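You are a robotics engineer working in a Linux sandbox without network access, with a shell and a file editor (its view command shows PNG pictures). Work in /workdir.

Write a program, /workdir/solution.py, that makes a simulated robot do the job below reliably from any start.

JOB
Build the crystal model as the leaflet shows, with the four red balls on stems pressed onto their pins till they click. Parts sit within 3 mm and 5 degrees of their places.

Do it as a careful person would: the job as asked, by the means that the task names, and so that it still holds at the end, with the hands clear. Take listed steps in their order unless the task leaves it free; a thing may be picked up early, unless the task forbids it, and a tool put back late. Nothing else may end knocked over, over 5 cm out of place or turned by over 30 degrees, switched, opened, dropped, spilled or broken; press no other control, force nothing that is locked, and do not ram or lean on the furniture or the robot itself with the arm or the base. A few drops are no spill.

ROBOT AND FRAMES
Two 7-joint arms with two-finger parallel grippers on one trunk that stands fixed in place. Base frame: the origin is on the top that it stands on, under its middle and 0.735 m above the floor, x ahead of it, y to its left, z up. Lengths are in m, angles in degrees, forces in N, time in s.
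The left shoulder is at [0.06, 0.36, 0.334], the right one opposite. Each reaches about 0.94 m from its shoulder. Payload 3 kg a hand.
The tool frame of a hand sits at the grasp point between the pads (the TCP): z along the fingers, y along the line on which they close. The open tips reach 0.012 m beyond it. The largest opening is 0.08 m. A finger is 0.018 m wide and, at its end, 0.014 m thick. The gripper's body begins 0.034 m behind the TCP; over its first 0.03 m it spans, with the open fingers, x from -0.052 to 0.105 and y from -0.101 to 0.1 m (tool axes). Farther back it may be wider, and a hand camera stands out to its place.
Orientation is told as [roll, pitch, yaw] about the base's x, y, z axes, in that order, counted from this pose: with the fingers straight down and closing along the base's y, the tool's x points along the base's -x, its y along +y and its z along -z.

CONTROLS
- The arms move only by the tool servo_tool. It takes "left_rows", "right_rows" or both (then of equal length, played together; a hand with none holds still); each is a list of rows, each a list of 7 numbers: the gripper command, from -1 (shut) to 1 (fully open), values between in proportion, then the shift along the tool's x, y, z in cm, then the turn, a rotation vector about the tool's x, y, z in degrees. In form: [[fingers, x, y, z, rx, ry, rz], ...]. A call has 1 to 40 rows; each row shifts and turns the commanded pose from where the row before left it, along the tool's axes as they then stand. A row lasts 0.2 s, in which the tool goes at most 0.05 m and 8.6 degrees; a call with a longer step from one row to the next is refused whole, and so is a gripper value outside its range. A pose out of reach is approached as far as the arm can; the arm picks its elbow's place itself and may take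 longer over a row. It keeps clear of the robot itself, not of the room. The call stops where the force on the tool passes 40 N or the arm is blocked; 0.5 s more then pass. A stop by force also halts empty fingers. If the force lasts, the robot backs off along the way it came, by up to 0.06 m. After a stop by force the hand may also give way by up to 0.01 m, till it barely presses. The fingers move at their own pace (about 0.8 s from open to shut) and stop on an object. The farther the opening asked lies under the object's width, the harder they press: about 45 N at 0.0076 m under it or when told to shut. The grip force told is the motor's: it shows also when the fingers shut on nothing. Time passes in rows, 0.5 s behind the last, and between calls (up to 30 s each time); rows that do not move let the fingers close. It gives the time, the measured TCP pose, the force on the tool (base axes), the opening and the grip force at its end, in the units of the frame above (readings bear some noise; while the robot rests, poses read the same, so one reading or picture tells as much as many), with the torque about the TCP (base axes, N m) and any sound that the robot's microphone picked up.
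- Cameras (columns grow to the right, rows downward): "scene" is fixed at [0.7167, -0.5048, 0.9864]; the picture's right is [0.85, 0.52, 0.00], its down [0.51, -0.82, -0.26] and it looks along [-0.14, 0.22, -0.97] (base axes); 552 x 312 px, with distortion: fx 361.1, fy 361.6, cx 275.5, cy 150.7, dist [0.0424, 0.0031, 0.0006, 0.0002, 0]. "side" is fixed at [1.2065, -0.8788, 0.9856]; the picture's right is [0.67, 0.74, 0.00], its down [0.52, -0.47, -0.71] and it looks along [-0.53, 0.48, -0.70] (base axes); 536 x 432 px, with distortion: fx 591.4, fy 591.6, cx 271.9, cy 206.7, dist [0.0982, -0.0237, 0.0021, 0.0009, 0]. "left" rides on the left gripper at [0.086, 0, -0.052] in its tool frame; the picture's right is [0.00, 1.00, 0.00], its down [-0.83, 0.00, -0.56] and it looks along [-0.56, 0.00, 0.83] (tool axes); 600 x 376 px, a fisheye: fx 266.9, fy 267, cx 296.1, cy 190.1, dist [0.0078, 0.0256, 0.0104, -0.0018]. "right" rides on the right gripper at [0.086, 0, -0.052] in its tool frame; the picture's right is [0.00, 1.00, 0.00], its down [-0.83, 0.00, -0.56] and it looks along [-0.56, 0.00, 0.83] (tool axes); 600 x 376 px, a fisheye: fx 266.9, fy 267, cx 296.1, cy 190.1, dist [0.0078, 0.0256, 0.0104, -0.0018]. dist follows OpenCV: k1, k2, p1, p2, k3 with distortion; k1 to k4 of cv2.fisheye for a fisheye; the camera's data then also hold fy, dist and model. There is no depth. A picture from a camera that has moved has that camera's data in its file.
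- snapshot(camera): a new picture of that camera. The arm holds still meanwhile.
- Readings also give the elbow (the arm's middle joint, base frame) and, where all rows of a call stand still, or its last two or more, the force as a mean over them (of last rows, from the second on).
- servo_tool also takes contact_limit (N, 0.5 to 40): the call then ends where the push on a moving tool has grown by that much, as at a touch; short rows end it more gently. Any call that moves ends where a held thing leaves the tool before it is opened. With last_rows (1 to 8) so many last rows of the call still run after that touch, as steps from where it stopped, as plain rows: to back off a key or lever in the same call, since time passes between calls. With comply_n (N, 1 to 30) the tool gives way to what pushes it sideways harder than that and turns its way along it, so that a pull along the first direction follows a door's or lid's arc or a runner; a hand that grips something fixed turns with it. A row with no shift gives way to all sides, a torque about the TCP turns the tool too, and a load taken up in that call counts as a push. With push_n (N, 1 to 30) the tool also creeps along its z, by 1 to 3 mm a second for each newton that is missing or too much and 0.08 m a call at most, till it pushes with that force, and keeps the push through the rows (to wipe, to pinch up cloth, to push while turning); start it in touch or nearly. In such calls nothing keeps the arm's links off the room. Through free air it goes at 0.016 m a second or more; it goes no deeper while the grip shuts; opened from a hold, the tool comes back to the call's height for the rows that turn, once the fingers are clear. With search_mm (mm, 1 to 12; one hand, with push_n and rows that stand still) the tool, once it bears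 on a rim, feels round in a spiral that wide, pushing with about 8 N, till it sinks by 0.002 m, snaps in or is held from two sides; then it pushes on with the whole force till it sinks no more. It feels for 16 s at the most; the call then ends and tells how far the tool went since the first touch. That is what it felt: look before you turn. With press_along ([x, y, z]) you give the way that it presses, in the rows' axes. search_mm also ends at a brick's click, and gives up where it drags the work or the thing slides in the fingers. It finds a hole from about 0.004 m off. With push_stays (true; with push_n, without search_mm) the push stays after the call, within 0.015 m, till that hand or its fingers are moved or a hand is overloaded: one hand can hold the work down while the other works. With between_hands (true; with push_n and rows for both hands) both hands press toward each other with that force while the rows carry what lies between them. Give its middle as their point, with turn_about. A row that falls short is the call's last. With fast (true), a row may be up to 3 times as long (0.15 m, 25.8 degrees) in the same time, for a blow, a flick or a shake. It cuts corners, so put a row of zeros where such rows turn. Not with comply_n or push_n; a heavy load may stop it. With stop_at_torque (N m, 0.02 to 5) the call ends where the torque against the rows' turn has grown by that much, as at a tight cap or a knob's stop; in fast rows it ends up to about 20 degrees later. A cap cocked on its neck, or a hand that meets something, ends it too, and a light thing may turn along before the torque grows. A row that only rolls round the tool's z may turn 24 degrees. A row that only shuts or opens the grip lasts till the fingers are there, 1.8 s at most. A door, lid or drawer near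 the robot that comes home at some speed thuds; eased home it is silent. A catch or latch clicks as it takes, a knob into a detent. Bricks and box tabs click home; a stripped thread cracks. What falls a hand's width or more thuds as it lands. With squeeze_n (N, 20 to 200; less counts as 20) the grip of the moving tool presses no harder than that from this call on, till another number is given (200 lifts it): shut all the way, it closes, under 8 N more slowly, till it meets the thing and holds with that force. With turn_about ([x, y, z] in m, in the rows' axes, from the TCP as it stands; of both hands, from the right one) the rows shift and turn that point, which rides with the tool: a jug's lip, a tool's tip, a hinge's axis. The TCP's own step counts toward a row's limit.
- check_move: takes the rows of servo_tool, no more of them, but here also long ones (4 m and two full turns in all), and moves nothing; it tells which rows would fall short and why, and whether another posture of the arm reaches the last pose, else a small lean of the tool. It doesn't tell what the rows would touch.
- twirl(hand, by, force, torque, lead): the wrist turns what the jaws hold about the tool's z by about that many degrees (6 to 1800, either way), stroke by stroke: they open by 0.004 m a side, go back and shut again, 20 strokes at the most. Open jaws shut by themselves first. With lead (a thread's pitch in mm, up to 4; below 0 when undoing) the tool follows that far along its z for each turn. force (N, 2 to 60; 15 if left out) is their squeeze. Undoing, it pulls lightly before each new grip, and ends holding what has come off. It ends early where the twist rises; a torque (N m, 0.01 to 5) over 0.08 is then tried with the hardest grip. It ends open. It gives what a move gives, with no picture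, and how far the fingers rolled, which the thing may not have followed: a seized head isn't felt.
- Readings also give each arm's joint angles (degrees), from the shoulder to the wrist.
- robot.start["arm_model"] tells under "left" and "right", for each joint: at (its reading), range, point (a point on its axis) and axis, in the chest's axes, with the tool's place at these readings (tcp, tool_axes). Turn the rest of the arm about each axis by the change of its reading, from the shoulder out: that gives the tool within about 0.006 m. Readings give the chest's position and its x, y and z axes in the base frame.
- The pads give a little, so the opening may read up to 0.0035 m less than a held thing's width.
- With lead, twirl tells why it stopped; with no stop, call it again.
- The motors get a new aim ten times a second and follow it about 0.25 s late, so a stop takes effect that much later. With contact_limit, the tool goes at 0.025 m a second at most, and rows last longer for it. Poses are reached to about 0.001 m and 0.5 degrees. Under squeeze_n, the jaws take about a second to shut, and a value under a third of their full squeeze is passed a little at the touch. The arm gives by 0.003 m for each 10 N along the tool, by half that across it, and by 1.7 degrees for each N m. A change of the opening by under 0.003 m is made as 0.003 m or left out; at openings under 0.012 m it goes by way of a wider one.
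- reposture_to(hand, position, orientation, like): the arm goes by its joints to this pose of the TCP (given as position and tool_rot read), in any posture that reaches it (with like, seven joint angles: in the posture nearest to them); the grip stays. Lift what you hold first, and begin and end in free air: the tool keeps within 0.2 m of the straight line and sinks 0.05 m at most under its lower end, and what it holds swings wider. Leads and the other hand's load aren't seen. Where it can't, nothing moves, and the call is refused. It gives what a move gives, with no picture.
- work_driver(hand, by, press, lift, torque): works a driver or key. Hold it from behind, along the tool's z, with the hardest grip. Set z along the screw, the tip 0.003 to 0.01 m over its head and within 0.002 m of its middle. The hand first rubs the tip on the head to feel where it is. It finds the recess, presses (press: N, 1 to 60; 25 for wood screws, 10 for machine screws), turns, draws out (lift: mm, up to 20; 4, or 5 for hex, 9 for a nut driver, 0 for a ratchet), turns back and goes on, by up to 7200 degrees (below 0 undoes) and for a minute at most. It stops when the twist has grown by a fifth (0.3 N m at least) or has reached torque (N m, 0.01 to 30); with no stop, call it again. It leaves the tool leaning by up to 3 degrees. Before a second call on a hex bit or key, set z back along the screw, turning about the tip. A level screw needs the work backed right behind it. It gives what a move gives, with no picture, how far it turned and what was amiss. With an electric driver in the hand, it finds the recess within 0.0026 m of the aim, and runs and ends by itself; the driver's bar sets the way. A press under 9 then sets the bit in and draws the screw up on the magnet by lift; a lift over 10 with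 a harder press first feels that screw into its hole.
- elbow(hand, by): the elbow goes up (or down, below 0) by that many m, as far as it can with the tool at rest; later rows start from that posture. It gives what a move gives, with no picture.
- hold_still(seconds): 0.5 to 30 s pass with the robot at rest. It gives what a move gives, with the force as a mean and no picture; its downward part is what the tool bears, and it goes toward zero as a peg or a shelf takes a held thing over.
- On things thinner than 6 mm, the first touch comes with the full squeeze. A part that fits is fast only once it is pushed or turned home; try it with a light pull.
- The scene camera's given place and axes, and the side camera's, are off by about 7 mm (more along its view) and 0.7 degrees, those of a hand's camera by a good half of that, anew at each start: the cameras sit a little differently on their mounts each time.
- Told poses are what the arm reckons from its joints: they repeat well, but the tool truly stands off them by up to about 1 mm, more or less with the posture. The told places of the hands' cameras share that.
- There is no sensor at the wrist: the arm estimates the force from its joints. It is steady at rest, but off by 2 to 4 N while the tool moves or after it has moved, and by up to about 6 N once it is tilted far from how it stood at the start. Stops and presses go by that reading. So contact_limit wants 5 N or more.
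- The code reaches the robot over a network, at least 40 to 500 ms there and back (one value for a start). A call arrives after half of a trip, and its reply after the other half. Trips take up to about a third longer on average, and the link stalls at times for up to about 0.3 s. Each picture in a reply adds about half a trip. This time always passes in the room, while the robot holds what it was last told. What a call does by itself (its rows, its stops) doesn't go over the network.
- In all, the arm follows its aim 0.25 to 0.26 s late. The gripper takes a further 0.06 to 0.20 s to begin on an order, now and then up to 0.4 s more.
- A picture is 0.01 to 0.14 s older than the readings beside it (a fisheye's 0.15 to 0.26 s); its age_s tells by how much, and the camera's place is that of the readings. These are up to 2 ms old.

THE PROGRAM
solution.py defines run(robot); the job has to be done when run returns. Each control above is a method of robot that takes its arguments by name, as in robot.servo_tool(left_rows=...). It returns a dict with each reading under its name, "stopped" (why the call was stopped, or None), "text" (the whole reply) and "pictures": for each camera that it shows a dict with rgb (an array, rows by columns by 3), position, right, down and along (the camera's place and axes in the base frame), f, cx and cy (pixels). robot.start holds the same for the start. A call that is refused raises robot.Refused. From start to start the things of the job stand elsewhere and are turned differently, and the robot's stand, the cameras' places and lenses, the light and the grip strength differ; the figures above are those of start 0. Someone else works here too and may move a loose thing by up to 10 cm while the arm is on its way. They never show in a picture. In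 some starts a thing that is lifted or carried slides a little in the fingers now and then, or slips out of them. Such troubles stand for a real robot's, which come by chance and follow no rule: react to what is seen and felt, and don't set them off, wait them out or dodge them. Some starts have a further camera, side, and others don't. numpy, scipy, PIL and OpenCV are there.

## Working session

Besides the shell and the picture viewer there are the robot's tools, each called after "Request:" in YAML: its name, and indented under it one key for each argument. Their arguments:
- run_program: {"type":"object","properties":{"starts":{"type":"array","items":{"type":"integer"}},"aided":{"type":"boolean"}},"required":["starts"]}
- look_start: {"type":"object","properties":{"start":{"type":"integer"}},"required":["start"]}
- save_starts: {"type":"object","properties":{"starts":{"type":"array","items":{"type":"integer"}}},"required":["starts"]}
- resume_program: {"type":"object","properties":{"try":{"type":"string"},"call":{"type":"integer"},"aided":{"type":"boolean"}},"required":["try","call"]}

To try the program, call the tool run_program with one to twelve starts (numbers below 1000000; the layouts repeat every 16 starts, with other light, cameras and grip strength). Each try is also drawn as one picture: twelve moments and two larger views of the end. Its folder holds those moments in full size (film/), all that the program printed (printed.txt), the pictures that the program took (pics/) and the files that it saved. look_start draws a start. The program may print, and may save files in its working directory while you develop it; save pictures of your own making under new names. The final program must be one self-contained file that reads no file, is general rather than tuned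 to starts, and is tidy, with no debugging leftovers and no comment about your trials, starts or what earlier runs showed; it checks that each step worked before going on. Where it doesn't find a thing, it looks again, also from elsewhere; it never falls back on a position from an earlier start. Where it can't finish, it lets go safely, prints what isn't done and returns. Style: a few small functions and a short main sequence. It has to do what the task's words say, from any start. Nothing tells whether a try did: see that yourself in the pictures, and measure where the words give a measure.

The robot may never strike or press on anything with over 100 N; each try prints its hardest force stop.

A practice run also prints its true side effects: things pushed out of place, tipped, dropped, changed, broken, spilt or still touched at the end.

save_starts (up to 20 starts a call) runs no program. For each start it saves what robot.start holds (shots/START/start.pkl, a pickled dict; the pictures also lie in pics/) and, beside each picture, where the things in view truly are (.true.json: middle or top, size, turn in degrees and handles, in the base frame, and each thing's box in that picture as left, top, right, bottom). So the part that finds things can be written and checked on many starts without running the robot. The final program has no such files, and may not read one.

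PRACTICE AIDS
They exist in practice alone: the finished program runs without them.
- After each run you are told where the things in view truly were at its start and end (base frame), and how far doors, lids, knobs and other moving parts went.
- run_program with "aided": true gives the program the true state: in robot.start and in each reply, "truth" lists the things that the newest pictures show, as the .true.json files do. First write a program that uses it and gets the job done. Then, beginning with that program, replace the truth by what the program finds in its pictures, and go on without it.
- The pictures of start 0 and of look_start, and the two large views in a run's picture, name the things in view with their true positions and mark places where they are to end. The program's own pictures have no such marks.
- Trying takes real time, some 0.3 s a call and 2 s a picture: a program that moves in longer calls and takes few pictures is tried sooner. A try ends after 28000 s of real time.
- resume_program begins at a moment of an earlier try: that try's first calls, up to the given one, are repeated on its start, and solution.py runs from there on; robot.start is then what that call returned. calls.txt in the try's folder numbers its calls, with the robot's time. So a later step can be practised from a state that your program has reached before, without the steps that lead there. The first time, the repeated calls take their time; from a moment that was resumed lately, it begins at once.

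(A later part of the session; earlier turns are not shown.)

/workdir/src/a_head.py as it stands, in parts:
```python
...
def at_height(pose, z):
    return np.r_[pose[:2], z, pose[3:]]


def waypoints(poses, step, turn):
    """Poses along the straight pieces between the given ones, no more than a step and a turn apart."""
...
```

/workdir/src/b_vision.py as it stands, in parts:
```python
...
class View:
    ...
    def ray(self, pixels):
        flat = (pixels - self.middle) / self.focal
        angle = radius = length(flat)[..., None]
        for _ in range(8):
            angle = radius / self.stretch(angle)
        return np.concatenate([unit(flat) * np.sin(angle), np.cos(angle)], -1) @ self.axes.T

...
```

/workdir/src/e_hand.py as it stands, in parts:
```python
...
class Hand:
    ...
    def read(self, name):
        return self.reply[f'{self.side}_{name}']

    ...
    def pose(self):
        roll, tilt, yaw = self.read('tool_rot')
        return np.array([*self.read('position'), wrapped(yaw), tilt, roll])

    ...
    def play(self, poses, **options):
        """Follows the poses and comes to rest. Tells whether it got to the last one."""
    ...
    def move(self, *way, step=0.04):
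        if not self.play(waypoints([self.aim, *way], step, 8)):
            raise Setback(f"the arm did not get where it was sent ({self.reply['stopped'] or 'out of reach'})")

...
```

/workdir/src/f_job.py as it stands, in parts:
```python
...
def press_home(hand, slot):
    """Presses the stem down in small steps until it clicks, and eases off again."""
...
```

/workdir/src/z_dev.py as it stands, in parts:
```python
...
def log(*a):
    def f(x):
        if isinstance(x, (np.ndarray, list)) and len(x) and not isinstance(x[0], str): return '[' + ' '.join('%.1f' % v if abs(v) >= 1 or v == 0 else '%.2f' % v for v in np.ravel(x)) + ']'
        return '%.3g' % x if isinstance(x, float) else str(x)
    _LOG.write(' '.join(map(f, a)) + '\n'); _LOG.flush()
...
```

```bash
cd /workdir; cat src/e_hand.py src/f_job.py src/z_dev.py dev/build.py dev/lib.py
```

```text
# ---------------------------------------------------------------- moving and looking

TOUCH = 9


class Hand:
    """One arm. Rows count from the pose it was last told to take, so that aim is kept track of."""

    def __init__(self, robot, side):
        self.robot, self.side, self.reply = robot, side, robot.start
        self.aim, self.opening, self.mount = self.pose, 0.08, np.zeros(6)

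    def read(self, name):
        return self.reply[f'{self.side}_{name}']

    @property
    def pose(self):
        roll, tilt, yaw = self.read('tool_rot')
        return np.array([*self.read('position'), wrapped(yaw), tilt, roll])

    def rows(self, poses):
        fingers = self.opening / 0.04 - 1
        return [[fingers, *(100 * (b[:3] - a[:3]) @ frame(a)).tolist(),
                 *Rotation.from_matrix(frame(a).T @ frame(b)).as_rotvec(degrees=True).tolist()]
                for a, b in zip(poses, poses[1:])]

    def play(self, poses, **options):
        """Follows the poses and comes to rest. Tells whether it got to the last one."""
        rows = self.rows(poses + [poses[-1]] * 2)
        for first in range(0, len(rows), 40):
            self.reply = self.robot.servo_tool(**{f'{self.side}_rows': rows[first:first + 40]}, **options)
            if self.reply['stopped']:
                break
        miss = self.pose - poses[-1]
        arrived = not self.reply['stopped'] and length(miss[:3]) < 0.004 and length(miss[3:]) < 2
        self.aim = poses[-1] + miss / 2 if arrived else self.pose
        if not arrived or (self.reply.get('heard') and self.opening == 0): log('    move', poses[-1][:3] * 1000, poses[-1][3:], 'miss', miss[:3] * 1000, miss[3:], str(self.reply['stopped'])[:60], self.reply.get('heard'), self.read('ft_force'), self.read('joint angles'))  #DEV
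        return arrived

    def move(self, *way, step=0.04):
        if not self.play(waypoints([self.aim, *way], step, 8)):
            raise Setback(f"the arm did not get where it was sent ({self.reply['stopped'] or 'out of reach'})")

    def feel(self, goal):
        """Goes slowly to the goal. Tells whether it got there without touching anything."""
        return self.play(waypoints([self.aim, goal], 0.005, 2), contact_limit=TOUCH)

    def reaches(self, *way):
        reply = self.robot.check_move(**{f'{self.side}_rows': self.rows(waypoints([self.aim, *way], 0.2, 45))})
        if f'{self.side} hand would fall short' in reply: log('    short:', reply[f'{self.side} hand would fall short'][:150])  #DEV
        return f'{self.side} hand would fall short' not in reply

    def set_fingers(self, opening):
        self.opening = opening
        self.play([self.aim] * 2)

    def holds(self, kind):
        return self.opening == 0 and abs(self.read('finger_gap') - kind.width + 0.001) < 0.003

    def finger_spheres(self):
        side, pose = self.read('finger_gap') / 2, self.pose
        local = [(0, sign * (side + out), z) for sign in (-1, 1) for out, z in ((0.01, 0.004), (0.012, -0.008), (0.02, -0.025))]
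        return sized(pose[:3] + np.array(local) @ frame(pose).T, 0.012)

    def raise_elbow(self):
        """Undoes the sideways drift of the elbow, which the plan takes to be straight above the arm's line."""
        joints = np.array(self.read('joint angles'))
        if abs(joints[2]) > 10:
            joints[::2] = arm_shape(self.aim)[2]
            try:
                self.reply = self.robot.reposture_to(hand=self.side, position=self.aim[:3].tolist(),
                                                     orientation=self.aim[:2:-1].tolist(), like=joints.tolist())
            except self.robot.Refused:
                self.reply = self.robot.elbow(hand=self.side, by=0.3)
            self.aim = self.pose

    def look(self):
        return View(self.robot.snapshot(camera=self.side)['pictures'][self.side], self.mount)


# ---------------------------------------------------------------- the job

SAFE_HEIGHT = 0.28
NUDGES = np.array([(0, 0), (1, 0), (-1, 0), (0, 1), (0, -1), (2, 0), (-2, 0), (0, 0)]) * 0.0015
LOOKOUTS = np.array([(0.34, -0.27, 0.27, 0, 34, 0), (0.60, -0.27, 0.25, 0, 0, 0), (0.62, -0.25, 0.30, 90, 0, 0),
                     (0.47, -0.25, 0.30, 90, 0, 0), (0.34, -0.25, 0.28, 90, 34, 0), (0.55, -0.23, 0.30, 90, 34, 0),
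                     (0.72, -0.23, 0.28, 90, 34, 0), (0.76, -0.27, 0.26, 180, 30, 0), (0.55, -0.27, 0.26, 180, 0, 0),
                     (0.38, -0.27, 0.25, 180, 0, 0)])


def park_left_arm(robot):
    left = Hand(robot, 'left')
    left.move(at_height(left.aim, max(left.aim[2], 0.42)), np.array([0.40, 0.30, 0.45, 0, 0, 0]))


def withdraw(hand):
    """Straight up, and over to where the hand is clear of everything."""
    above = at_height(hand.aim, max(hand.aim[2], SAFE_HEIGHT))
    hand.move(above, turning_place(above))


def look_around(hand):
    withdraw(hand)
    views = []
    for pose in LOOKOUTS:
        hand.move(pose)
        views.append(hand.look())
    return views


def first_survey(hand):
    views = look_around(hand)
    hand.mount = calibrate(views)
    for view in views:
        view.seat(hand.mount)
    plate = find_plate(views)
    leaflet = find_leaflet(views, plate)
    return Scene(plate, leaflet, find_parts(views, leaflet))


def survey_again(hand, scene):
    views = look_around(hand)
    scene.plate = find_plate(views)
    built = [scene.seated(slot) for slot in scene.built]
    scene.loose = [part for part in find_parts(views, scene.leaflet) if all(length(part.at - b.at) > 0.01 for b in built)]


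def approach(hand, scene, slot):
    """Brings the open hand over a loose part that it can take. Gives the part and the pose to take it in."""
    for _, (part, pose) in zip(range(12), plan_grasps(scene, slot)):
        hand.opening = slot.kind.width + GRASP_PLAY
        hand.move(*route(scene, hand.aim, pose, hand.opening, lowest=SAFE_HEIGHT)[:3])
        hand.raise_elbow()
        way = [at_height(pose, 0.24), at_height(pose, pose[2] + HOVER)]
        if hand.reaches(*way, pose):
            hand.move(*way)
            return part, pose
    raise Setback(f'no {slot.kind.name} is where the hand can take it')


def measure_grip(hand, view, grip):
    """Where the part sits between the fingers."""
    if not hand.holds(grip.kind):
        raise Setback(f'the {grip.kind.name} is not in the fingers')
    pose = hand.pose
    part, share = fit_part(grip.in_room(pose), [view], (0.002, 0.001, 0.002), 0.02, (8, 4, 2), frame(pose))
    found = part.in_tool(pose)
    log('    grip', found.at * 1000, 'axis', np.degrees(np.cross(grip.axis, found.axis)), 'share', share, 'gap', hand.read('finger_gap') * 1000); draw(view, 'grip', part_outline(part, view.eye))  #DEV
    return found


def pick(hand, scene, slot):
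    """Takes a loose part for the slot and lifts it. Gives the part as it sits in the tool's frame."""
    planned, pose = approach(hand, scene, slot)
    view = hand.look()
    part, share = fit_part(planned, [view], (0.003, 0.003, 1e-4), 1e-4, (8, 4, 2))
    log('    hover', (part.at - planned.at) * 1000, 'share', share, 'q', hand.read('joint angles')); draw(view, 'hover', part_outline(part, view.eye))  #DEV
    if slot.kind.radius: c = part.point(slot.kind.centre); b = fit_ball(slot.kind, c, [view], (3, 2))[0]; log('    radius', np.array([1e4 * slot.kind.radius * (c[2] - view.eye[2]) / (b[2] - view.eye[2])]))  #DEV
    if share < 0.35 or length(part.at - planned.at) > 0.005:
        raise Setback(f'the {slot.kind.name} is no longer where it was')
    pose = pose + np.r_[part.at - planned.at, 0, 0, 0]
    hand.move(at_height(pose, pose[2] + 0.035))
    if not hand.feel(pose):
        raise Setback(f'the hand touched something on its way to the {slot.kind.name}')
    hand.set_fingers(0)
    grip = part.in_tool(hand.pose)
    log('    shut', grip.at * 1000, hand.read('ft_force'))  #DEV
    grip.at[1] = 0
    scene.loose.remove(planned)
    scene.pegs.append(np.r_[part.at[:2], TRAY_TOP + 0.008])
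    hand.move(at_height(hand.aim, hand.aim[2] + 0.025), step=0.005)
    hand.move(at_height(hand.aim, hand.aim[2] + 0.035))
    return measure_grip(hand, hand.look(), grip)


def line_up(hand, scene, slot, grip, yaw, height, nudge=(0, 0)):
    """Brings the part upright over its post, its origin at the height, until a picture shows it there."""
    for _ in range(4):
        view = hand.look()
        grip = measure_grip(hand, view, grip)
        cover = np.vstack([scene.part_spheres(), hand.finger_spheres(), grip.in_room(hand.pose).spheres()])
        plate, share = fit_plate(scene.plate, [view], (5, 3, 2), cover=cover)
        log('    plate', (plate - scene.plate)[:2] * 1000, np.degrees(plate - scene.plate)[2], 'share', share); draw(view, 'plate', unhidden(plate_outline(plate, view.eye), view.eye, cover), True)  #DEV
        if share > 0.3:
            scene.plate = plate
        goal = holding_upright(grip, on_plate((*scene.seated(slot).at[:2], np.radians(yaw)), *nudge, height), yaw)
        miss = goal - hand.pose
        log('    miss', miss[:3] * 1000, miss[3:])  #DEV
        hand.move(goal, step=0.01)
        if length(miss[:2]) < 0.004 and length(miss[3:]) < 2:
            break
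    return grip


def press_home(hand, slot):
    """Presses the stem down in small steps until it clicks, and eases off again."""
    start, rest = hand.aim, hand.read('ft_force')[2]
    for depth in np.arange(0.002, 0.02, 0.002):
        hand.move(at_height(start, start[2] - depth), step=0.001)
        clicked = any(sound in str(hand.reply.get('heard')) for sound in ('snap', 'click'))
        log('    press', depth * 1000, hand.read('ft_force'), hand.reply.get('heard'))  #DEV
        if clicked or hand.read('ft_force')[2] - rest > 30:
            break
    hand.move(at_height(start, start[2] - 0.002), step=0.002)
    return clicked


def place(hand, scene, slot, grip):
    """Carries the part to its post, lowers it on and lets go."""
    cost, yaw, release = plan_setting(scene, slot, grip, hand.aim[3])
    log('  setting', cost, yaw, release)  #DEV
    if not np.isfinite(cost):
        raise Setback(f'the {slot.kind.name} cannot be put on as it is held')
    above = 0.185 - slot.kind.foot

    def over_post(height, nudge=(0, 0)):
        return holding_upright(grip, on_plate((*scene.seated(slot).at[:2], np.radians(yaw)), *nudge, height), yaw)

    hand.move(*route(scene, hand.aim, over_post(above), slot.kind.width, grip))
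    ready = entry_height(slot) + 0.008
    if slot.kind is STEM:
        grip = line_up(hand, scene, slot, grip, yaw, above)
        hand.feel(over_post(ready))
    for nudge in NUDGES:
        grip = line_up(hand, scene, slot, grip, yaw, ready, nudge)
        hand.feel(over_post(release + 0.001, nudge))
        height = grip.in_room(hand.pose).at[2]
        log('    down to', height * 1000, 'of', release * 1000, hand.read('ft_force'))  #DEV
        if height < release + 0.004 and (slot.kind is not STEM or press_home(hand, slot)):
            hand.set_fingers(slot.kind.width + RELEASE_PLAY)
            return
        hand.move(at_height(hand.aim, over_post(ready)[2]), step=0.01)
    raise Setback(f'the {slot.kind.name} did not go on its post')


def fill(hand, scene, slot):
    for attempt in range(4):
        try:
            if attempt:
                survey_again(hand, scene)
            place(hand, scene, slot, pick(hand, scene, slot))
            scene.built.append(slot)
            return
        except Setback as setback:
            print(setback)
            hand.robot.snapshot(camera='scene')  #DEV
            if hand.holds(slot.kind):
                raise
    raise Setback('gave up')


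def run(robot):
    hand = Hand(robot, 'right')
    try:
        park_left_arm(robot)
        scene = first_survey(hand)
        for slot in SLOTS:
            log('==', len(scene.built), slot.kind.name, slot.post, 't', hand.reply['t'])  #DEV
            fill(hand, scene, slot)
        withdraw(hand)
    except Setback as setback:
        print('Not done:', setback)
    robot.snapshot(camera='scene'); finish()  #DEV


import time as _time
_LOG, _SHOTS, _T0 = open('log.txt', 'w'), [], _time.time()
def log(*a):
    def f(x):
        if isinstance(x, (np.ndarray, list)) and len(x) and not isinstance(x[0], str): return '[' + ' '.join('%.1f' % v if abs(v) >= 1 or v == 0 else '%.2f' % v for v in np.ravel(x)) + ']'
        return '%.3g' % x if isinstance(x, float) else str(x)
    _LOG.write(' '.join(map(f, a)) + '\n'); _LOG.flush()
def draw(view, tag, outline, again=False):
    if not (again and _SHOTS):
        _SHOTS.append(cv2.resize(view.picture['rgb'][..., ::-1], None, fx=2, fy=2, interpolation=cv2.INTER_CUBIC)); log('      #%d' % len(_SHOTS), tag)
        if len(_SHOTS) > 1: _SHOTS[-2] = None
    im = _SHOTS[-1]
    for pts, _, seen, _ in outline:
        for p in view.pixel(pts)[seen]: cv2.circle(im, tuple(np.round((p * 2 + 0.5) * 8).astype(int).tolist()), 8, (255, 0, 255), -1, cv2.LINE_AA, 3)
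    cv2.imwrite('o%03d.jpg' % len(_SHOTS), im)
def finish():
    log('real time', _time.time() - _T0, 'cpu', _time.process_time()); print('\n' * 25)
import glob,sys,re
final=len(sys.argv)>1 and sys.argv[1]=='final'
s=''.join(open(f).read() for f in sorted(glob.glob('/workdir/src/*.py')) if not(final and 'z_dev' in f))
if final: s=''.join(l for l in s.splitlines(True) if '#DEV' not in l).rstrip()+'\n'
open('/workdir/solution.py','w').write(s); compile(s,'solution.py','exec'); print(len(s.splitlines()),'lines')
import pickle,sys,time,os,glob,json
os.chdir('/workdir/tmp')
exec(''.join(open(f).read() for f in sorted(glob.glob('/workdir/src/*.py'))))
_LOG=sys.stdout
np.set_printoptions(suppress=True,linewidth=200)
def pic(f):
    j=json.load(open(f[:-4]+'.json')); j={k:(np.array(v) if isinstance(v,list) else v) for k,v in j.items()}
    j['rgb']=cv2.imread(f)[...,::-1].copy(); return j
def pics(run): return [pic(f) for f in sorted(glob.glob(f'/workdir/runs/{run}/pics/*_right.png'),key=lambda f:int(f.split('/')[-1].split('_')[0]))][1:]
def calibrated(run):
    P=pics(run); f=f'cal_{run}.pkl'
    if not os.path.exists(f): pickle.dump(calibrate([View(p,np.zeros(6)) for p in P[:10]]),open(f,'wb'))
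    m=pickle.load(open(f,'rb')); return [View(p,m) for p in P],m
def crop(view,outline,centre,half,scale,name):
    c=np.round(view.pixel(centre)).astype(int); x0,y0=max(c[0]-half,0),max(c[1]-half,0)
    im=cv2.resize(view.picture['rgb'][y0:y0+2*half,x0:x0+2*half,::-1],None,fx=scale,fy=scale,interpolation=cv2.INTER_CUBIC)
    for pts,_,seen,_ in outline:
        for p in view.pixel(pts)[seen]: cv2.circle(im,tuple(np.round(((p-[x0,y0]+0.5)*scale-0.5)*8).astype(int).tolist()),8,(255,0,255),-1,cv2.LINE_AA,3)
    if name: cv2.imwrite(name,im)
    return im
```

```bash
cd /workdir; python3 - <<'E'
import re
p='src/e_hand.py'; s=open(p).read()
s=s.replace('''    def reaches(self, *way):''','''    def push_down(self, depth):
        """Lowers the aim by that much, whether or not the hand can follow."""
        goal = at_height(self.aim, self.aim[2] - depth)
        self.play(waypoints([self.aim, goal], 0.001, 1))
        if not self.reply['stopped']:
            self.aim = goal

    def reaches(self, *way):''')
open(p,'w').write(s)
p='src/f_job.py'; s=open(p).read()
s=s.replace('''def press_home(hand, slot):''','def press_home(hand):').replace('press_home(hand, slot)','press_home(hand)')
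s=s.replace('''    for depth in np.arange(0.002, 0.02, 0.002):
        hand.move(at_height(start, start[2] - depth), step=0.001)
''','''    for _ in range(8):
        hand.push_down(0.002)
''').replace("log('    press', depth * 1000, hand.read('ft_force')","log('    press', hand.aim[2] * 1000, hand.pose[2] * 1000, hand.read('ft_force')")
s=s.replace("hand.move(at_height(start, start[2] - 0.002), step=0.002)","hand.push_down(hand.aim[2] - start[2] + 0.001)")
open(p,'w').write(s)
E
python3 dev/build.py; for s in 0 15 5; do echo == $s; grep -E '^==|radius|down to|miss' runs/009_start$s/log.txt | cut -c1-110 | awk '/^==/{printf "\n%s", $3" "$4" t="$NF; next} /radius/{printf " r%s",$2} /down/{printf " down %s/%s",$3,$5} /^    miss/{printf " m(%s %s)",$2,$3}'; echo; done
```

```text
965 lines
== 0

red ball t=30.2 r[156.4] m([-0.18 -0.41) down 137/136
green ball t=72.2 r[209.5] m([0.41 -0.12) down 148/147
green ball t=99.7 r[206.4] m([0.40 -0.28) down 148/147
green ball t=126 r[208.4] m([-0.23 2.2) down 148/147
green ball t=154 r[206.1] m([-0.69 -0.38) down 148/147
blue ball t=180 r[171.2] m([0.73 0.09) down 143/142
red ball t=209 r[156.9] m([-0.00 0.47) m([0.94 0.35) down 97.9/96
== 15

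red ball t=29.6 r[156.5] m([0.91 1.1) down 177/142 m([1.6 0.74) down 177/142 m([-3.0 -0.48) down 143/142
green ball t=79.3 r[205.5] m([0.61 1.1) down 148/147
green ball t=106 r[208.7] m([-0.07 0.65) down 148/147
green ball t=132 r[206.7] m([-0.02 0.08) down 147/147
green ball t=159 r[208.3] m([-0.74 -0.45) down 148/147
blue ball t=185 r[171.2] m([0.42 -0.07) down 142/142
red ball t=212 r[158.9] m([0.37 -1.5) m([0.80 0.45) down 98.2/96
== 5

red ball t=37.1 r[156.7] m([-0.05 0.86) down 137/136
green ball t=87.3 r[208.0] m([-0.97 0.46) down 149/147
green ball t=120 r[205.8] m([0.67 -0.13) down 148/147
green ball t=151 r[207.7] m([0.55 1.0) down 148/147
green ball t=182 r[206.5] m([1.2 1.7) down 148/147
blue ball t=213 r[170.9] m([-0.17 -0.52) down 153/152
red ball t=245 r[157.7] m([-0.06 -0.24) m([1.5 1.4) down 98/96
```

Request:
run_program:
  starts: [0,15,5,7]

```text
start 0: the program ran to its end; ended at 639 s after 344 calls; force stops 0; side effects: none; picture: runs/010_start0/film.png
truly, at the start (base frame, m): strontium ball middle [0.689, -0.318, 0.027], turned 2.0 degrees; spacer tube middle [0.209, -0.271, 0.044], turned 5.0 degrees; strontium ball middle [0.686, -0.246, 0.027], turned 2.0 degrees; strontium ball middle [0.761, -0.315, 0.027], turned 2.0 degrees; spacer tube middle [0.258, -0.267, 0.044], turned 5.0 degrees; strontium ball middle [0.758, -0.243, 0.027], turned 2.0 degrees; strontium ball middle [0.833, -0.312, 0.027], turned 2.0 degrees; spacer tube middle [0.356, -0.258, 0.044], turned 5.0 degrees; strontium ball middle [0.83, -0.24, 0.027], turned 2.0 degrees; strontium ball middle [0.904, -0.31, 0.027], turned 2.0 degrees; spacer tube middle [0.404, -0.254, 0.044], turned 5.0 degrees; strontium ball middle [0.902, -0.238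, 0.027], turned 2.0 degrees; oxygen ball middle [0.683, -0.174, 0.022], turned 2.0 degrees; oxygen ball middle [0.755, -0.171, 0.022], turned 2.0 degrees; titanium ball middle [0.307, -0.262, 0.049], turned 5.0 degrees; oxygen stem middle [0.205, -0.191, 0.053], turned 95.0 degrees
truly, at the end (base frame, m): strontium ball middle [0.496, -0.185, 0.041], turned -2.0 degrees; spacer tube middle [0.604, -0.296, 0.096], turned 3.0 degrees; strontium ball middle [0.604, -0.186, 0.041], turned 7.0 degrees; strontium ball middle [0.495, -0.295, 0.041], turned -2.0 degrees; spacer tube middle [0.494, -0.295, 0.096], turned -36.0 degrees; strontium ball middle [0.604, -0.295, 0.041], turned 8.0 degrees; strontium ball middle [0.495, -0.185, 0.151], turned -2.0 degrees; spacer tube middle [0.604, -0.186, 0.096], turned 1.0 degrees; strontium ball middle [0.605, -0.186, 0.151], turned 8.0 degrees; strontium ball middle [0.495, -0.295, 0.151], turned -2.0 degrees; spacer tube middle [0.495, -0.186, 0.096], turned 2.0 degrees; strontium ball middle [0.902, -0.238, 0.027], turned 2.0 degrees; oxygen ball middle [0.55, -0.241, 0.151], turned 1.0 degrees; oxygen ball middle [0.55, -0.241, 0.041], turned 32.0 degrees; titanium ball middle [0.549, -0.241, 0.096], turned -32.0 degrees; oxygen stem middle [0.549, -0.296, 0.067], turned -46.0 degrees
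the arm did not get where it was sent (out of reach)
the arm did not get where it was sent (out of reach)
the arm did not get where it was sent (out of reach)
the arm did not get where it was sent (out of reach)
Not done: gave up

start 15: the program ran to its end; ended at 542 s after 305 calls; force stops 0; side effects: cm stem0 is still touched; picture: runs/010_start15/film.png
truly, at the start (base frame, m): strontium ball middle [0.741, -0.37, 0.027], turned 6.0 degrees; spacer tube middle [0.205, -0.361, 0.044], turned -3.0 degrees; strontium ball middle [0.733, -0.298, 0.027], turned 6.0 degrees; strontium ball middle [0.813, -0.362, 0.027], turned 6.0 degrees; spacer tube middle [0.254, -0.364, 0.044], turned -3.0 degrees; strontium ball middle [0.805, -0.29, 0.027], turned 6.0 degrees; strontium ball middle [0.884, -0.354, 0.027], turned 6.0 degrees; spacer tube middle [0.352, -0.369, 0.044], turned -3.0 degrees; strontium ball middle [0.876, -0.283, 0.027], turned 6.0 degrees; strontium ball middle [0.956, -0.346, 0.027], turned 6.0 degrees; spacer tube middle [0.401, -0.372, 0.044], turned -3.0 degrees; strontium ball middle [0.948, -0.275, 0.027], turned 6.0 degrees; oxygen ball middle [0.725, -0.227, 0.022], turned 6.0 degrees; oxygen ball middle [0.797, -0.219, 0.022], turned 6.0 degrees; titanium ball middle [0.303, -0.366, 0.049], turned -3.0 degrees; oxygen stem middle [0.212, -0.282, 0.053], turned 87.0 degrees
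truly, at the end (base frame, m): strontium ball middle [0.605, -0.186, 0.041], turned 8.0 degrees; spacer tube middle [0.205, -0.361, 0.044], turned -3.0 degrees; strontium ball middle [0.495, -0.185, 0.041], turned 1.0 degrees; strontium ball middle [0.605, -0.295, 0.041], turned 8.0 degrees; spacer tube middle [0.254, -0.364, 0.044], turned -3.0 degrees; strontium ball middle [0.495, -0.295, 0.041], turned 1.0 degrees; strontium ball middle [0.884, -0.354, 0.027], turned 6.0 degrees; spacer tube middle [0.352, -0.369, 0.044], turned -3.0 degrees; strontium ball middle [0.876, -0.282, 0.027], turned 6.0 degrees; strontium ball middle [0.955, -0.346, 0.027], turned 6.0 degrees; spacer tube middle [0.401, -0.371, 0.044], turned -3.0 degrees; strontium ball middle [0.948, -0.275, 0.027], turned 6.0 degrees; oxygen ball middle [0.55, -0.24, 0.041], turned -20.0 degrees; oxygen ball middle [0.797, -0.219, 0.022], turned 6.0 degrees; titanium ball middle [0.55, -0.24, 0.096], turned -32.0 degrees; oxygen stem middle [0.419, -0.355, 0.076], turned 99.0 degrees
the arm did not get where it was sent (stopped in row 4 (right hand): the held thing left the tool; the commanded pose is now the measured one)
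the hand touched something on its way to the spacer tube
the hand touched something on its way to the spacer tube
the hand touched something on its way to the spacer tube
Not done: gave up

start 5: the program ran to its end; ended at 797 s after 362 calls; force stops 0; side effects: none; picture: runs/010_start5/film.png
truly, at the start (base frame, m): strontium ball middle [0.713, -0.361, 0.027], turned -6.0 degrees; spacer tube middle [0.168, -0.361, 0.044], turned 1.0 degrees; strontium ball middle [0.721, -0.29, 0.027], turned -6.0 degrees; strontium ball middle [0.785, -0.369, 0.027], turned -6.0 degrees; spacer tube middle [0.217, -0.36, 0.044], turned 1.0 degrees; strontium ball middle [0.793, -0.297, 0.027], turned -6.0 degrees; strontium ball middle [0.856, -0.377, 0.027], turned -6.0 degrees; spacer tube middle [0.315, -0.358, 0.044], turned 1.0 degrees; strontium ball middle [0.864, -0.305, 0.027], turned -6.0 degrees; strontium ball middle [0.928, -0.384, 0.027], turned -6.0 degrees; spacer tube middle [0.364, -0.357, 0.044], turned 1.0 degrees; strontium ball middle [0.936, -0.313, 0.027], turned -6.0 degrees; oxygen ball middle [0.729, -0.218, 0.022], turned -6.0 degrees; oxygen ball middle [0.8, -0.226, 0.022], turned -6.0 degrees; titanium ball middle [0.266, -0.359, 0.049], turned 1.0 degrees; oxygen stem middle [0.17, -0.28, 0.053], turned 91.0 degrees
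truly, at the end (base frame, m): strontium ball middle [0.495, -0.186, 0.041], turned -8.0 degrees; spacer tube middle [0.605, -0.295, 0.096], turned -12.0 degrees; strontium ball middle [0.605, -0.185, 0.041], turned -11.0 degrees; strontium ball middle [0.495, -0.296, 0.041], turned -5.0 degrees; spacer tube middle [0.495, -0.295, 0.096], turned -104.0 degrees; strontium ball middle [0.605, -0.295, 0.041], turned -11.0 degrees; strontium ball middle [0.495, -0.185, 0.151], turned -4.0 degrees; spacer tube middle [0.605, -0.186, 0.096], turned 1.0 degrees; strontium ball middle [0.605, -0.185, 0.151], turned -7.0 degrees; strontium ball middle [0.495, -0.295, 0.151], turned 11.0 degrees; spacer tube middle [0.495, -0.185, 0.096], turned 1.0 degrees; strontium ball middle [0.935, -0.313, 0.027], turned -6.0 degrees; oxygen ball middle [0.55, -0.241, 0.041], turned -34.0 degrees; oxygen ball middle [0.55, -0.24, 0.151], turned -2.0 degrees; titanium ball middle [0.551, -0.24, 0.096], turned -30.0 degrees; oxygen stem middle [0.55, -0.295, 0.067], turned -50.0 degrees
the arm did not get where it was sent (out of reach)
the arm did not get where it was sent (out of reach)
the arm did not get where it was sent (out of reach)
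the arm did not get where it was sent (out of reach)
the arm did not get where it was sent (out of reach)
Not done: gave up

start 7: the program ran to its end; ended at 750 s after 401 calls; force stops 0; side effects: none; picture: runs/010_start7/film.png
truly, at the start (base frame, m): strontium ball middle [0.72, -0.294, 0.027], turned -2.0 degrees; spacer tube middle [0.168, -0.322, 0.044], turned -6.0 degrees; strontium ball middle [0.723, -0.222, 0.027], turned -2.0 degrees; strontium ball middle [0.792, -0.296, 0.027], turned -2.0 degrees; spacer tube middle [0.217, -0.326, 0.044], turned -6.0 degrees; strontium ball middle [0.795, -0.224, 0.027], turned -2.0 degrees; strontium ball middle [0.864, -0.298, 0.027], turned -2.0 degrees; spacer tube middle [0.315, -0.336, 0.044], turned -6.0 degrees; strontium ball middle [0.867, -0.226, 0.027], turned -2.0 degrees; strontium ball middle [0.936, -0.301, 0.027], turned -2.0 degrees; spacer tube middle [0.363, -0.34, 0.044], turned -6.0 degrees; strontium ball middle [0.939, -0.229, 0.027], turned -2.0 degrees; oxygen ball middle [0.725, -0.15, 0.022], turned -2.0 degrees; oxygen ball middle [0.797, -0.152, 0.022], turned -2.0 degrees; titanium ball middle [0.266, -0.331, 0.049], turned -6.0 degrees; oxygen stem middle [0.179, -0.242, 0.053], turned 84.0 degrees
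truly, at the end (base frame, m): strontium ball middle [0.496, -0.185, 0.041], turned -9.0 degrees; spacer tube middle [0.605, -0.296, 0.096], turned -40.0 degrees; strontium ball middle [0.605, -0.185, 0.041], turned 0.0 degrees; strontium ball middle [0.495, -0.294, 0.041], turned -8.0 degrees; spacer tube middle [0.495, -0.295, 0.096], turned -64.0 degrees; strontium ball middle [0.605, -0.295, 0.041], turned 3.0 degrees; strontium ball middle [0.495, -0.185, 0.151], turned -6.0 degrees; spacer tube middle [0.606, -0.185, 0.096], turned -13.0 degrees; strontium ball middle [0.605, -0.186, 0.151], turned 3.0 degrees; strontium ball middle [0.494, -0.295, 0.151], turned -81.0 degrees; spacer tube middle [0.494, -0.185, 0.096], turned -11.0 degrees; strontium ball middle [0.939, -0.229, 0.027], turned -2.0 degrees; oxygen ball middle [0.55, -0.239, 0.041], turned 11.0 degrees; oxygen ball middle [0.551, -0.24, 0.151], turned -3.0 degrees; titanium ball middle [0.551, -0.24, 0.096], turned -34.0 degrees; oxygen stem middle [0.55, -0.295, 0.067], turned -51.0 degrees
the arm did not get where it was sent (out of reach)
the arm did not get where it was sent (out of reach)
the arm did not get where it was sent (out of reach)
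the arm did not get where it was sent (out of reach)
the arm did not get where it was sent (out of reach)
the arm did not get where it was sent (out of reach)
Not done: gave up
```

```bash
cd /workdir; echo ==0; grep -v '#' runs/010_start0/log.txt | cut -c1-210 | sed -n '/== 18/,$p' | head -14;  echo ==15; grep -v '#' runs/010_start15/log.txt | cut -c1-230 | sed -n '/== 9/,$p' | grep -v -E '^   (tube|red|green|blue)' | head -40
```

```text
==0
== 18 green ball Post(x=0.055, y=-0.055, tip=0.17) t 627
  plan green ball [902.6 -236.6 27.0] [188.3 20.0 0.0] short 0 cost 6.97 room 7.3 [8.9 19.4 48.3 4.3]
    move [772.4 -255.7 280.0] [188.3 20.0 0.0] miss [-95.2 -12.5 -0.60] [12.7 5.3 0.40] None None [-0.60 0.40 0.10] [-95.6 -62.0 87.1 119.5 86.2 64.8 118.9]
    move [340.0 -270.0 270.0] [0.0 34.0 0.0] miss [336.8 1.4 10.8] [201.0 -8.6 0.40] None None [-0.30 0.30 -0.10] [-95.5 -61.9 87.0 119.5 86.1 64.8 118.9]
    move [340.0 -270.0 270.0] [0.0 34.0 0.0] miss [336.8 1.4 10.8] [201.0 -8.6 0.40] None None [-0.40 0.20 0.10] [-95.5 -61.9 87.0 119.5 86.1 64.8 118.9]
    move [340.0 -270.0 270.0] [0.0 34.0 0.0] miss [336.8 1.4 10.8] [201.0 -8.6 0.40] None None [-0.70 0.20 0.0] [-95.5 -61.9 87.0 119.5 86.1 64.8 118.9]
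real time 931 cpu 57.9
==15
== 9 red ball on a stem Post(x=0.0, y=-0.055, tip=0.034) t 342
  plan red ball on a stem [211.7 -282.1 82.0] [42.2 50.0 0.0] short 0 cost 10.8 room 39.9 [61.8 39.9 127.8 58.6]
    hover [0.24 0.54 -0.01] share 1 q [32.7 -8.2 1.4 164.0 -6.5 74.1 -3.7]
    radius [156.1]
    shut [-0.21 0.11 -0.39] [-1.6 -0.50 1.5]
    grip [0.49 0.34 -0.57] axis [-0.00 0.00 -0.00] share 0.875 gap 29.8
  setting 2.94 -89.9 0.096
    grip [0.43 0.08 -1.7] axis [-0.00 0.00 -0.00] share 0.875 gap 29.8
    plate [-1.0 -0.47] -0.0568 share 0.862
    miss [-0.15 0.06 -1.6] [-0.14 0.20 -0.00]
    grip [0.74 0.32 -1.7] axis [0.00 0.00 0.00] share 0.854 gap 29.8
    plate [0.91 0.15] 0.0479 share 0.881
    miss [0.36 -0.15 0.62] [-0.14 0.30 -0.00]
    move [550.0 -294.3 95.3] [-89.9 49.8 0.30] miss [0.64 0.65 1.5] [0.34 0.20 0.30] stopped in row 6 (right hand): the force on the tool changed None [-0.80 -0.60 3.2] [10.8 24.0 -17.0 129.9 70.1 62.6 29.6]
    down to 98.5 of 96 [-0.80 -0.60 3.2]
    press 94.8 96.7 [-1.9 -0.50 8.6] None
    press 92.8 96.6 [-3.8 -0.20 14.4] None
    move [550.6 -293.7 90.8] [-89.6 50.0 0.60] miss [0.50 -0.20 5.7] [-0.20 0.20 -0.40] None None [-5.2 0.0 19.9] [10.6 24.3 -17.0 129.6 69.9 63.1 29.8]
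    press 90.8 96.5 [-5.2 0.0 19.9] None
    move [550.6 -293.7 88.8] [-89.6 50.0 0.60] miss [0.50 -0.30 7.0] [0.0 0.20 -0.10] None snap [-5.1 -0.50 20.2] [10.6 24.4 -16.9 129.6 70.2 62.9 29.4]
    press 88.8 95.8 [-5.1 -0.50 20.2] snap
== 10 spacer tube Post(x=-0.055, y=0.055, tip=0.17) t 388
  plan spacer tube [400.5 -372.2 66.0] [42.9 0.0 0.0] short 0 cost 3.11 room 17 [47.0 17.0 120.6 46.0]
    move [419.8 -372.9 280.0] [42.9 0.0 0.0] miss [130.1 79.5 -53.6] [-132.6 50.0 0.60] stopped in row 4 (right hand): the held thing left the tool; pop [-0.50 -0.70 1.1] [11.7 6.0 -19.0 132.9 58.7 66.2 45.1]
plate [549.2 -240.4] -0.226 0.697
  plan spacer tube [400.6 -372.1 66.0] [43.0 0.0 0.0] short 0 cost 3.11 room 17.2 [47.1 17.2 120.7 46.0]
    hover [-1.1 -0.24 -0.01] share 0.609 q [-16.8 -9.5 16.9 167.0 6.8 22.3 -49.1]
    move [399.5 -372.3 66.0] [43.0 0.0 0.0] miss [-0.30 0.02 30.7] [-0.37 -0.10 0.20] stopped in row 3 (right hand): the force on the tool changed None [-0.50 -0.80 1.3] [-18.5 -2.1 17.2 166.8 3.0 15.3 -46.9]
plate [549.1 -240.6] -0.217 0.707
  plan spacer tube [400.6 -372.3 66.0] [42.9 0.0 0.0] short 0 cost 3.11 room 17.2 [47.1 17.2 120.7 46.0]
    hover [-1.0 -0.09 -0.01] share 0.609 q [-1.3 -8.9 -0.90 166.9 -0.30 22.2 -44.5]
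    move [399.6 -372.4 66.0] [42.9 0.0 0.0] miss [0.64 0.52 30.9] [0.17 0.0 0.0] stopped in row 3 (right hand): the force on the tool changed None [-0.90 0.0 2.1] [-1.1 -1.9 -0.90 166.7 -0.10 15.3 -45.1]
plate [549.2 -240.4] -0.194 0.701
  plan spacer tube [400.7 -372.2 66.0] [42.9 0.0 0.0] short 0 cost 3.11 room 17.1 [47.2 17.1 120.7 46.0]
    hover [-1.0 -0.50 -0.01] share 0.672 q [-1.5 -8.6 -0.70 166.9 -0.70 21.6 -44.4]
    move [399.6 -372.7 66.0] [42.9 0.0 0.0] miss [0.15 0.12 30.9] [-0.15 0.10 -0.10] stopped in row 3 (right hand): the force on the tool changed None [0.30 -1.0 0.10] [-1.4 -2.0 -0.80 166.8 -0.70 15.1 -44.4]
real time 833 cpu 69.8
```

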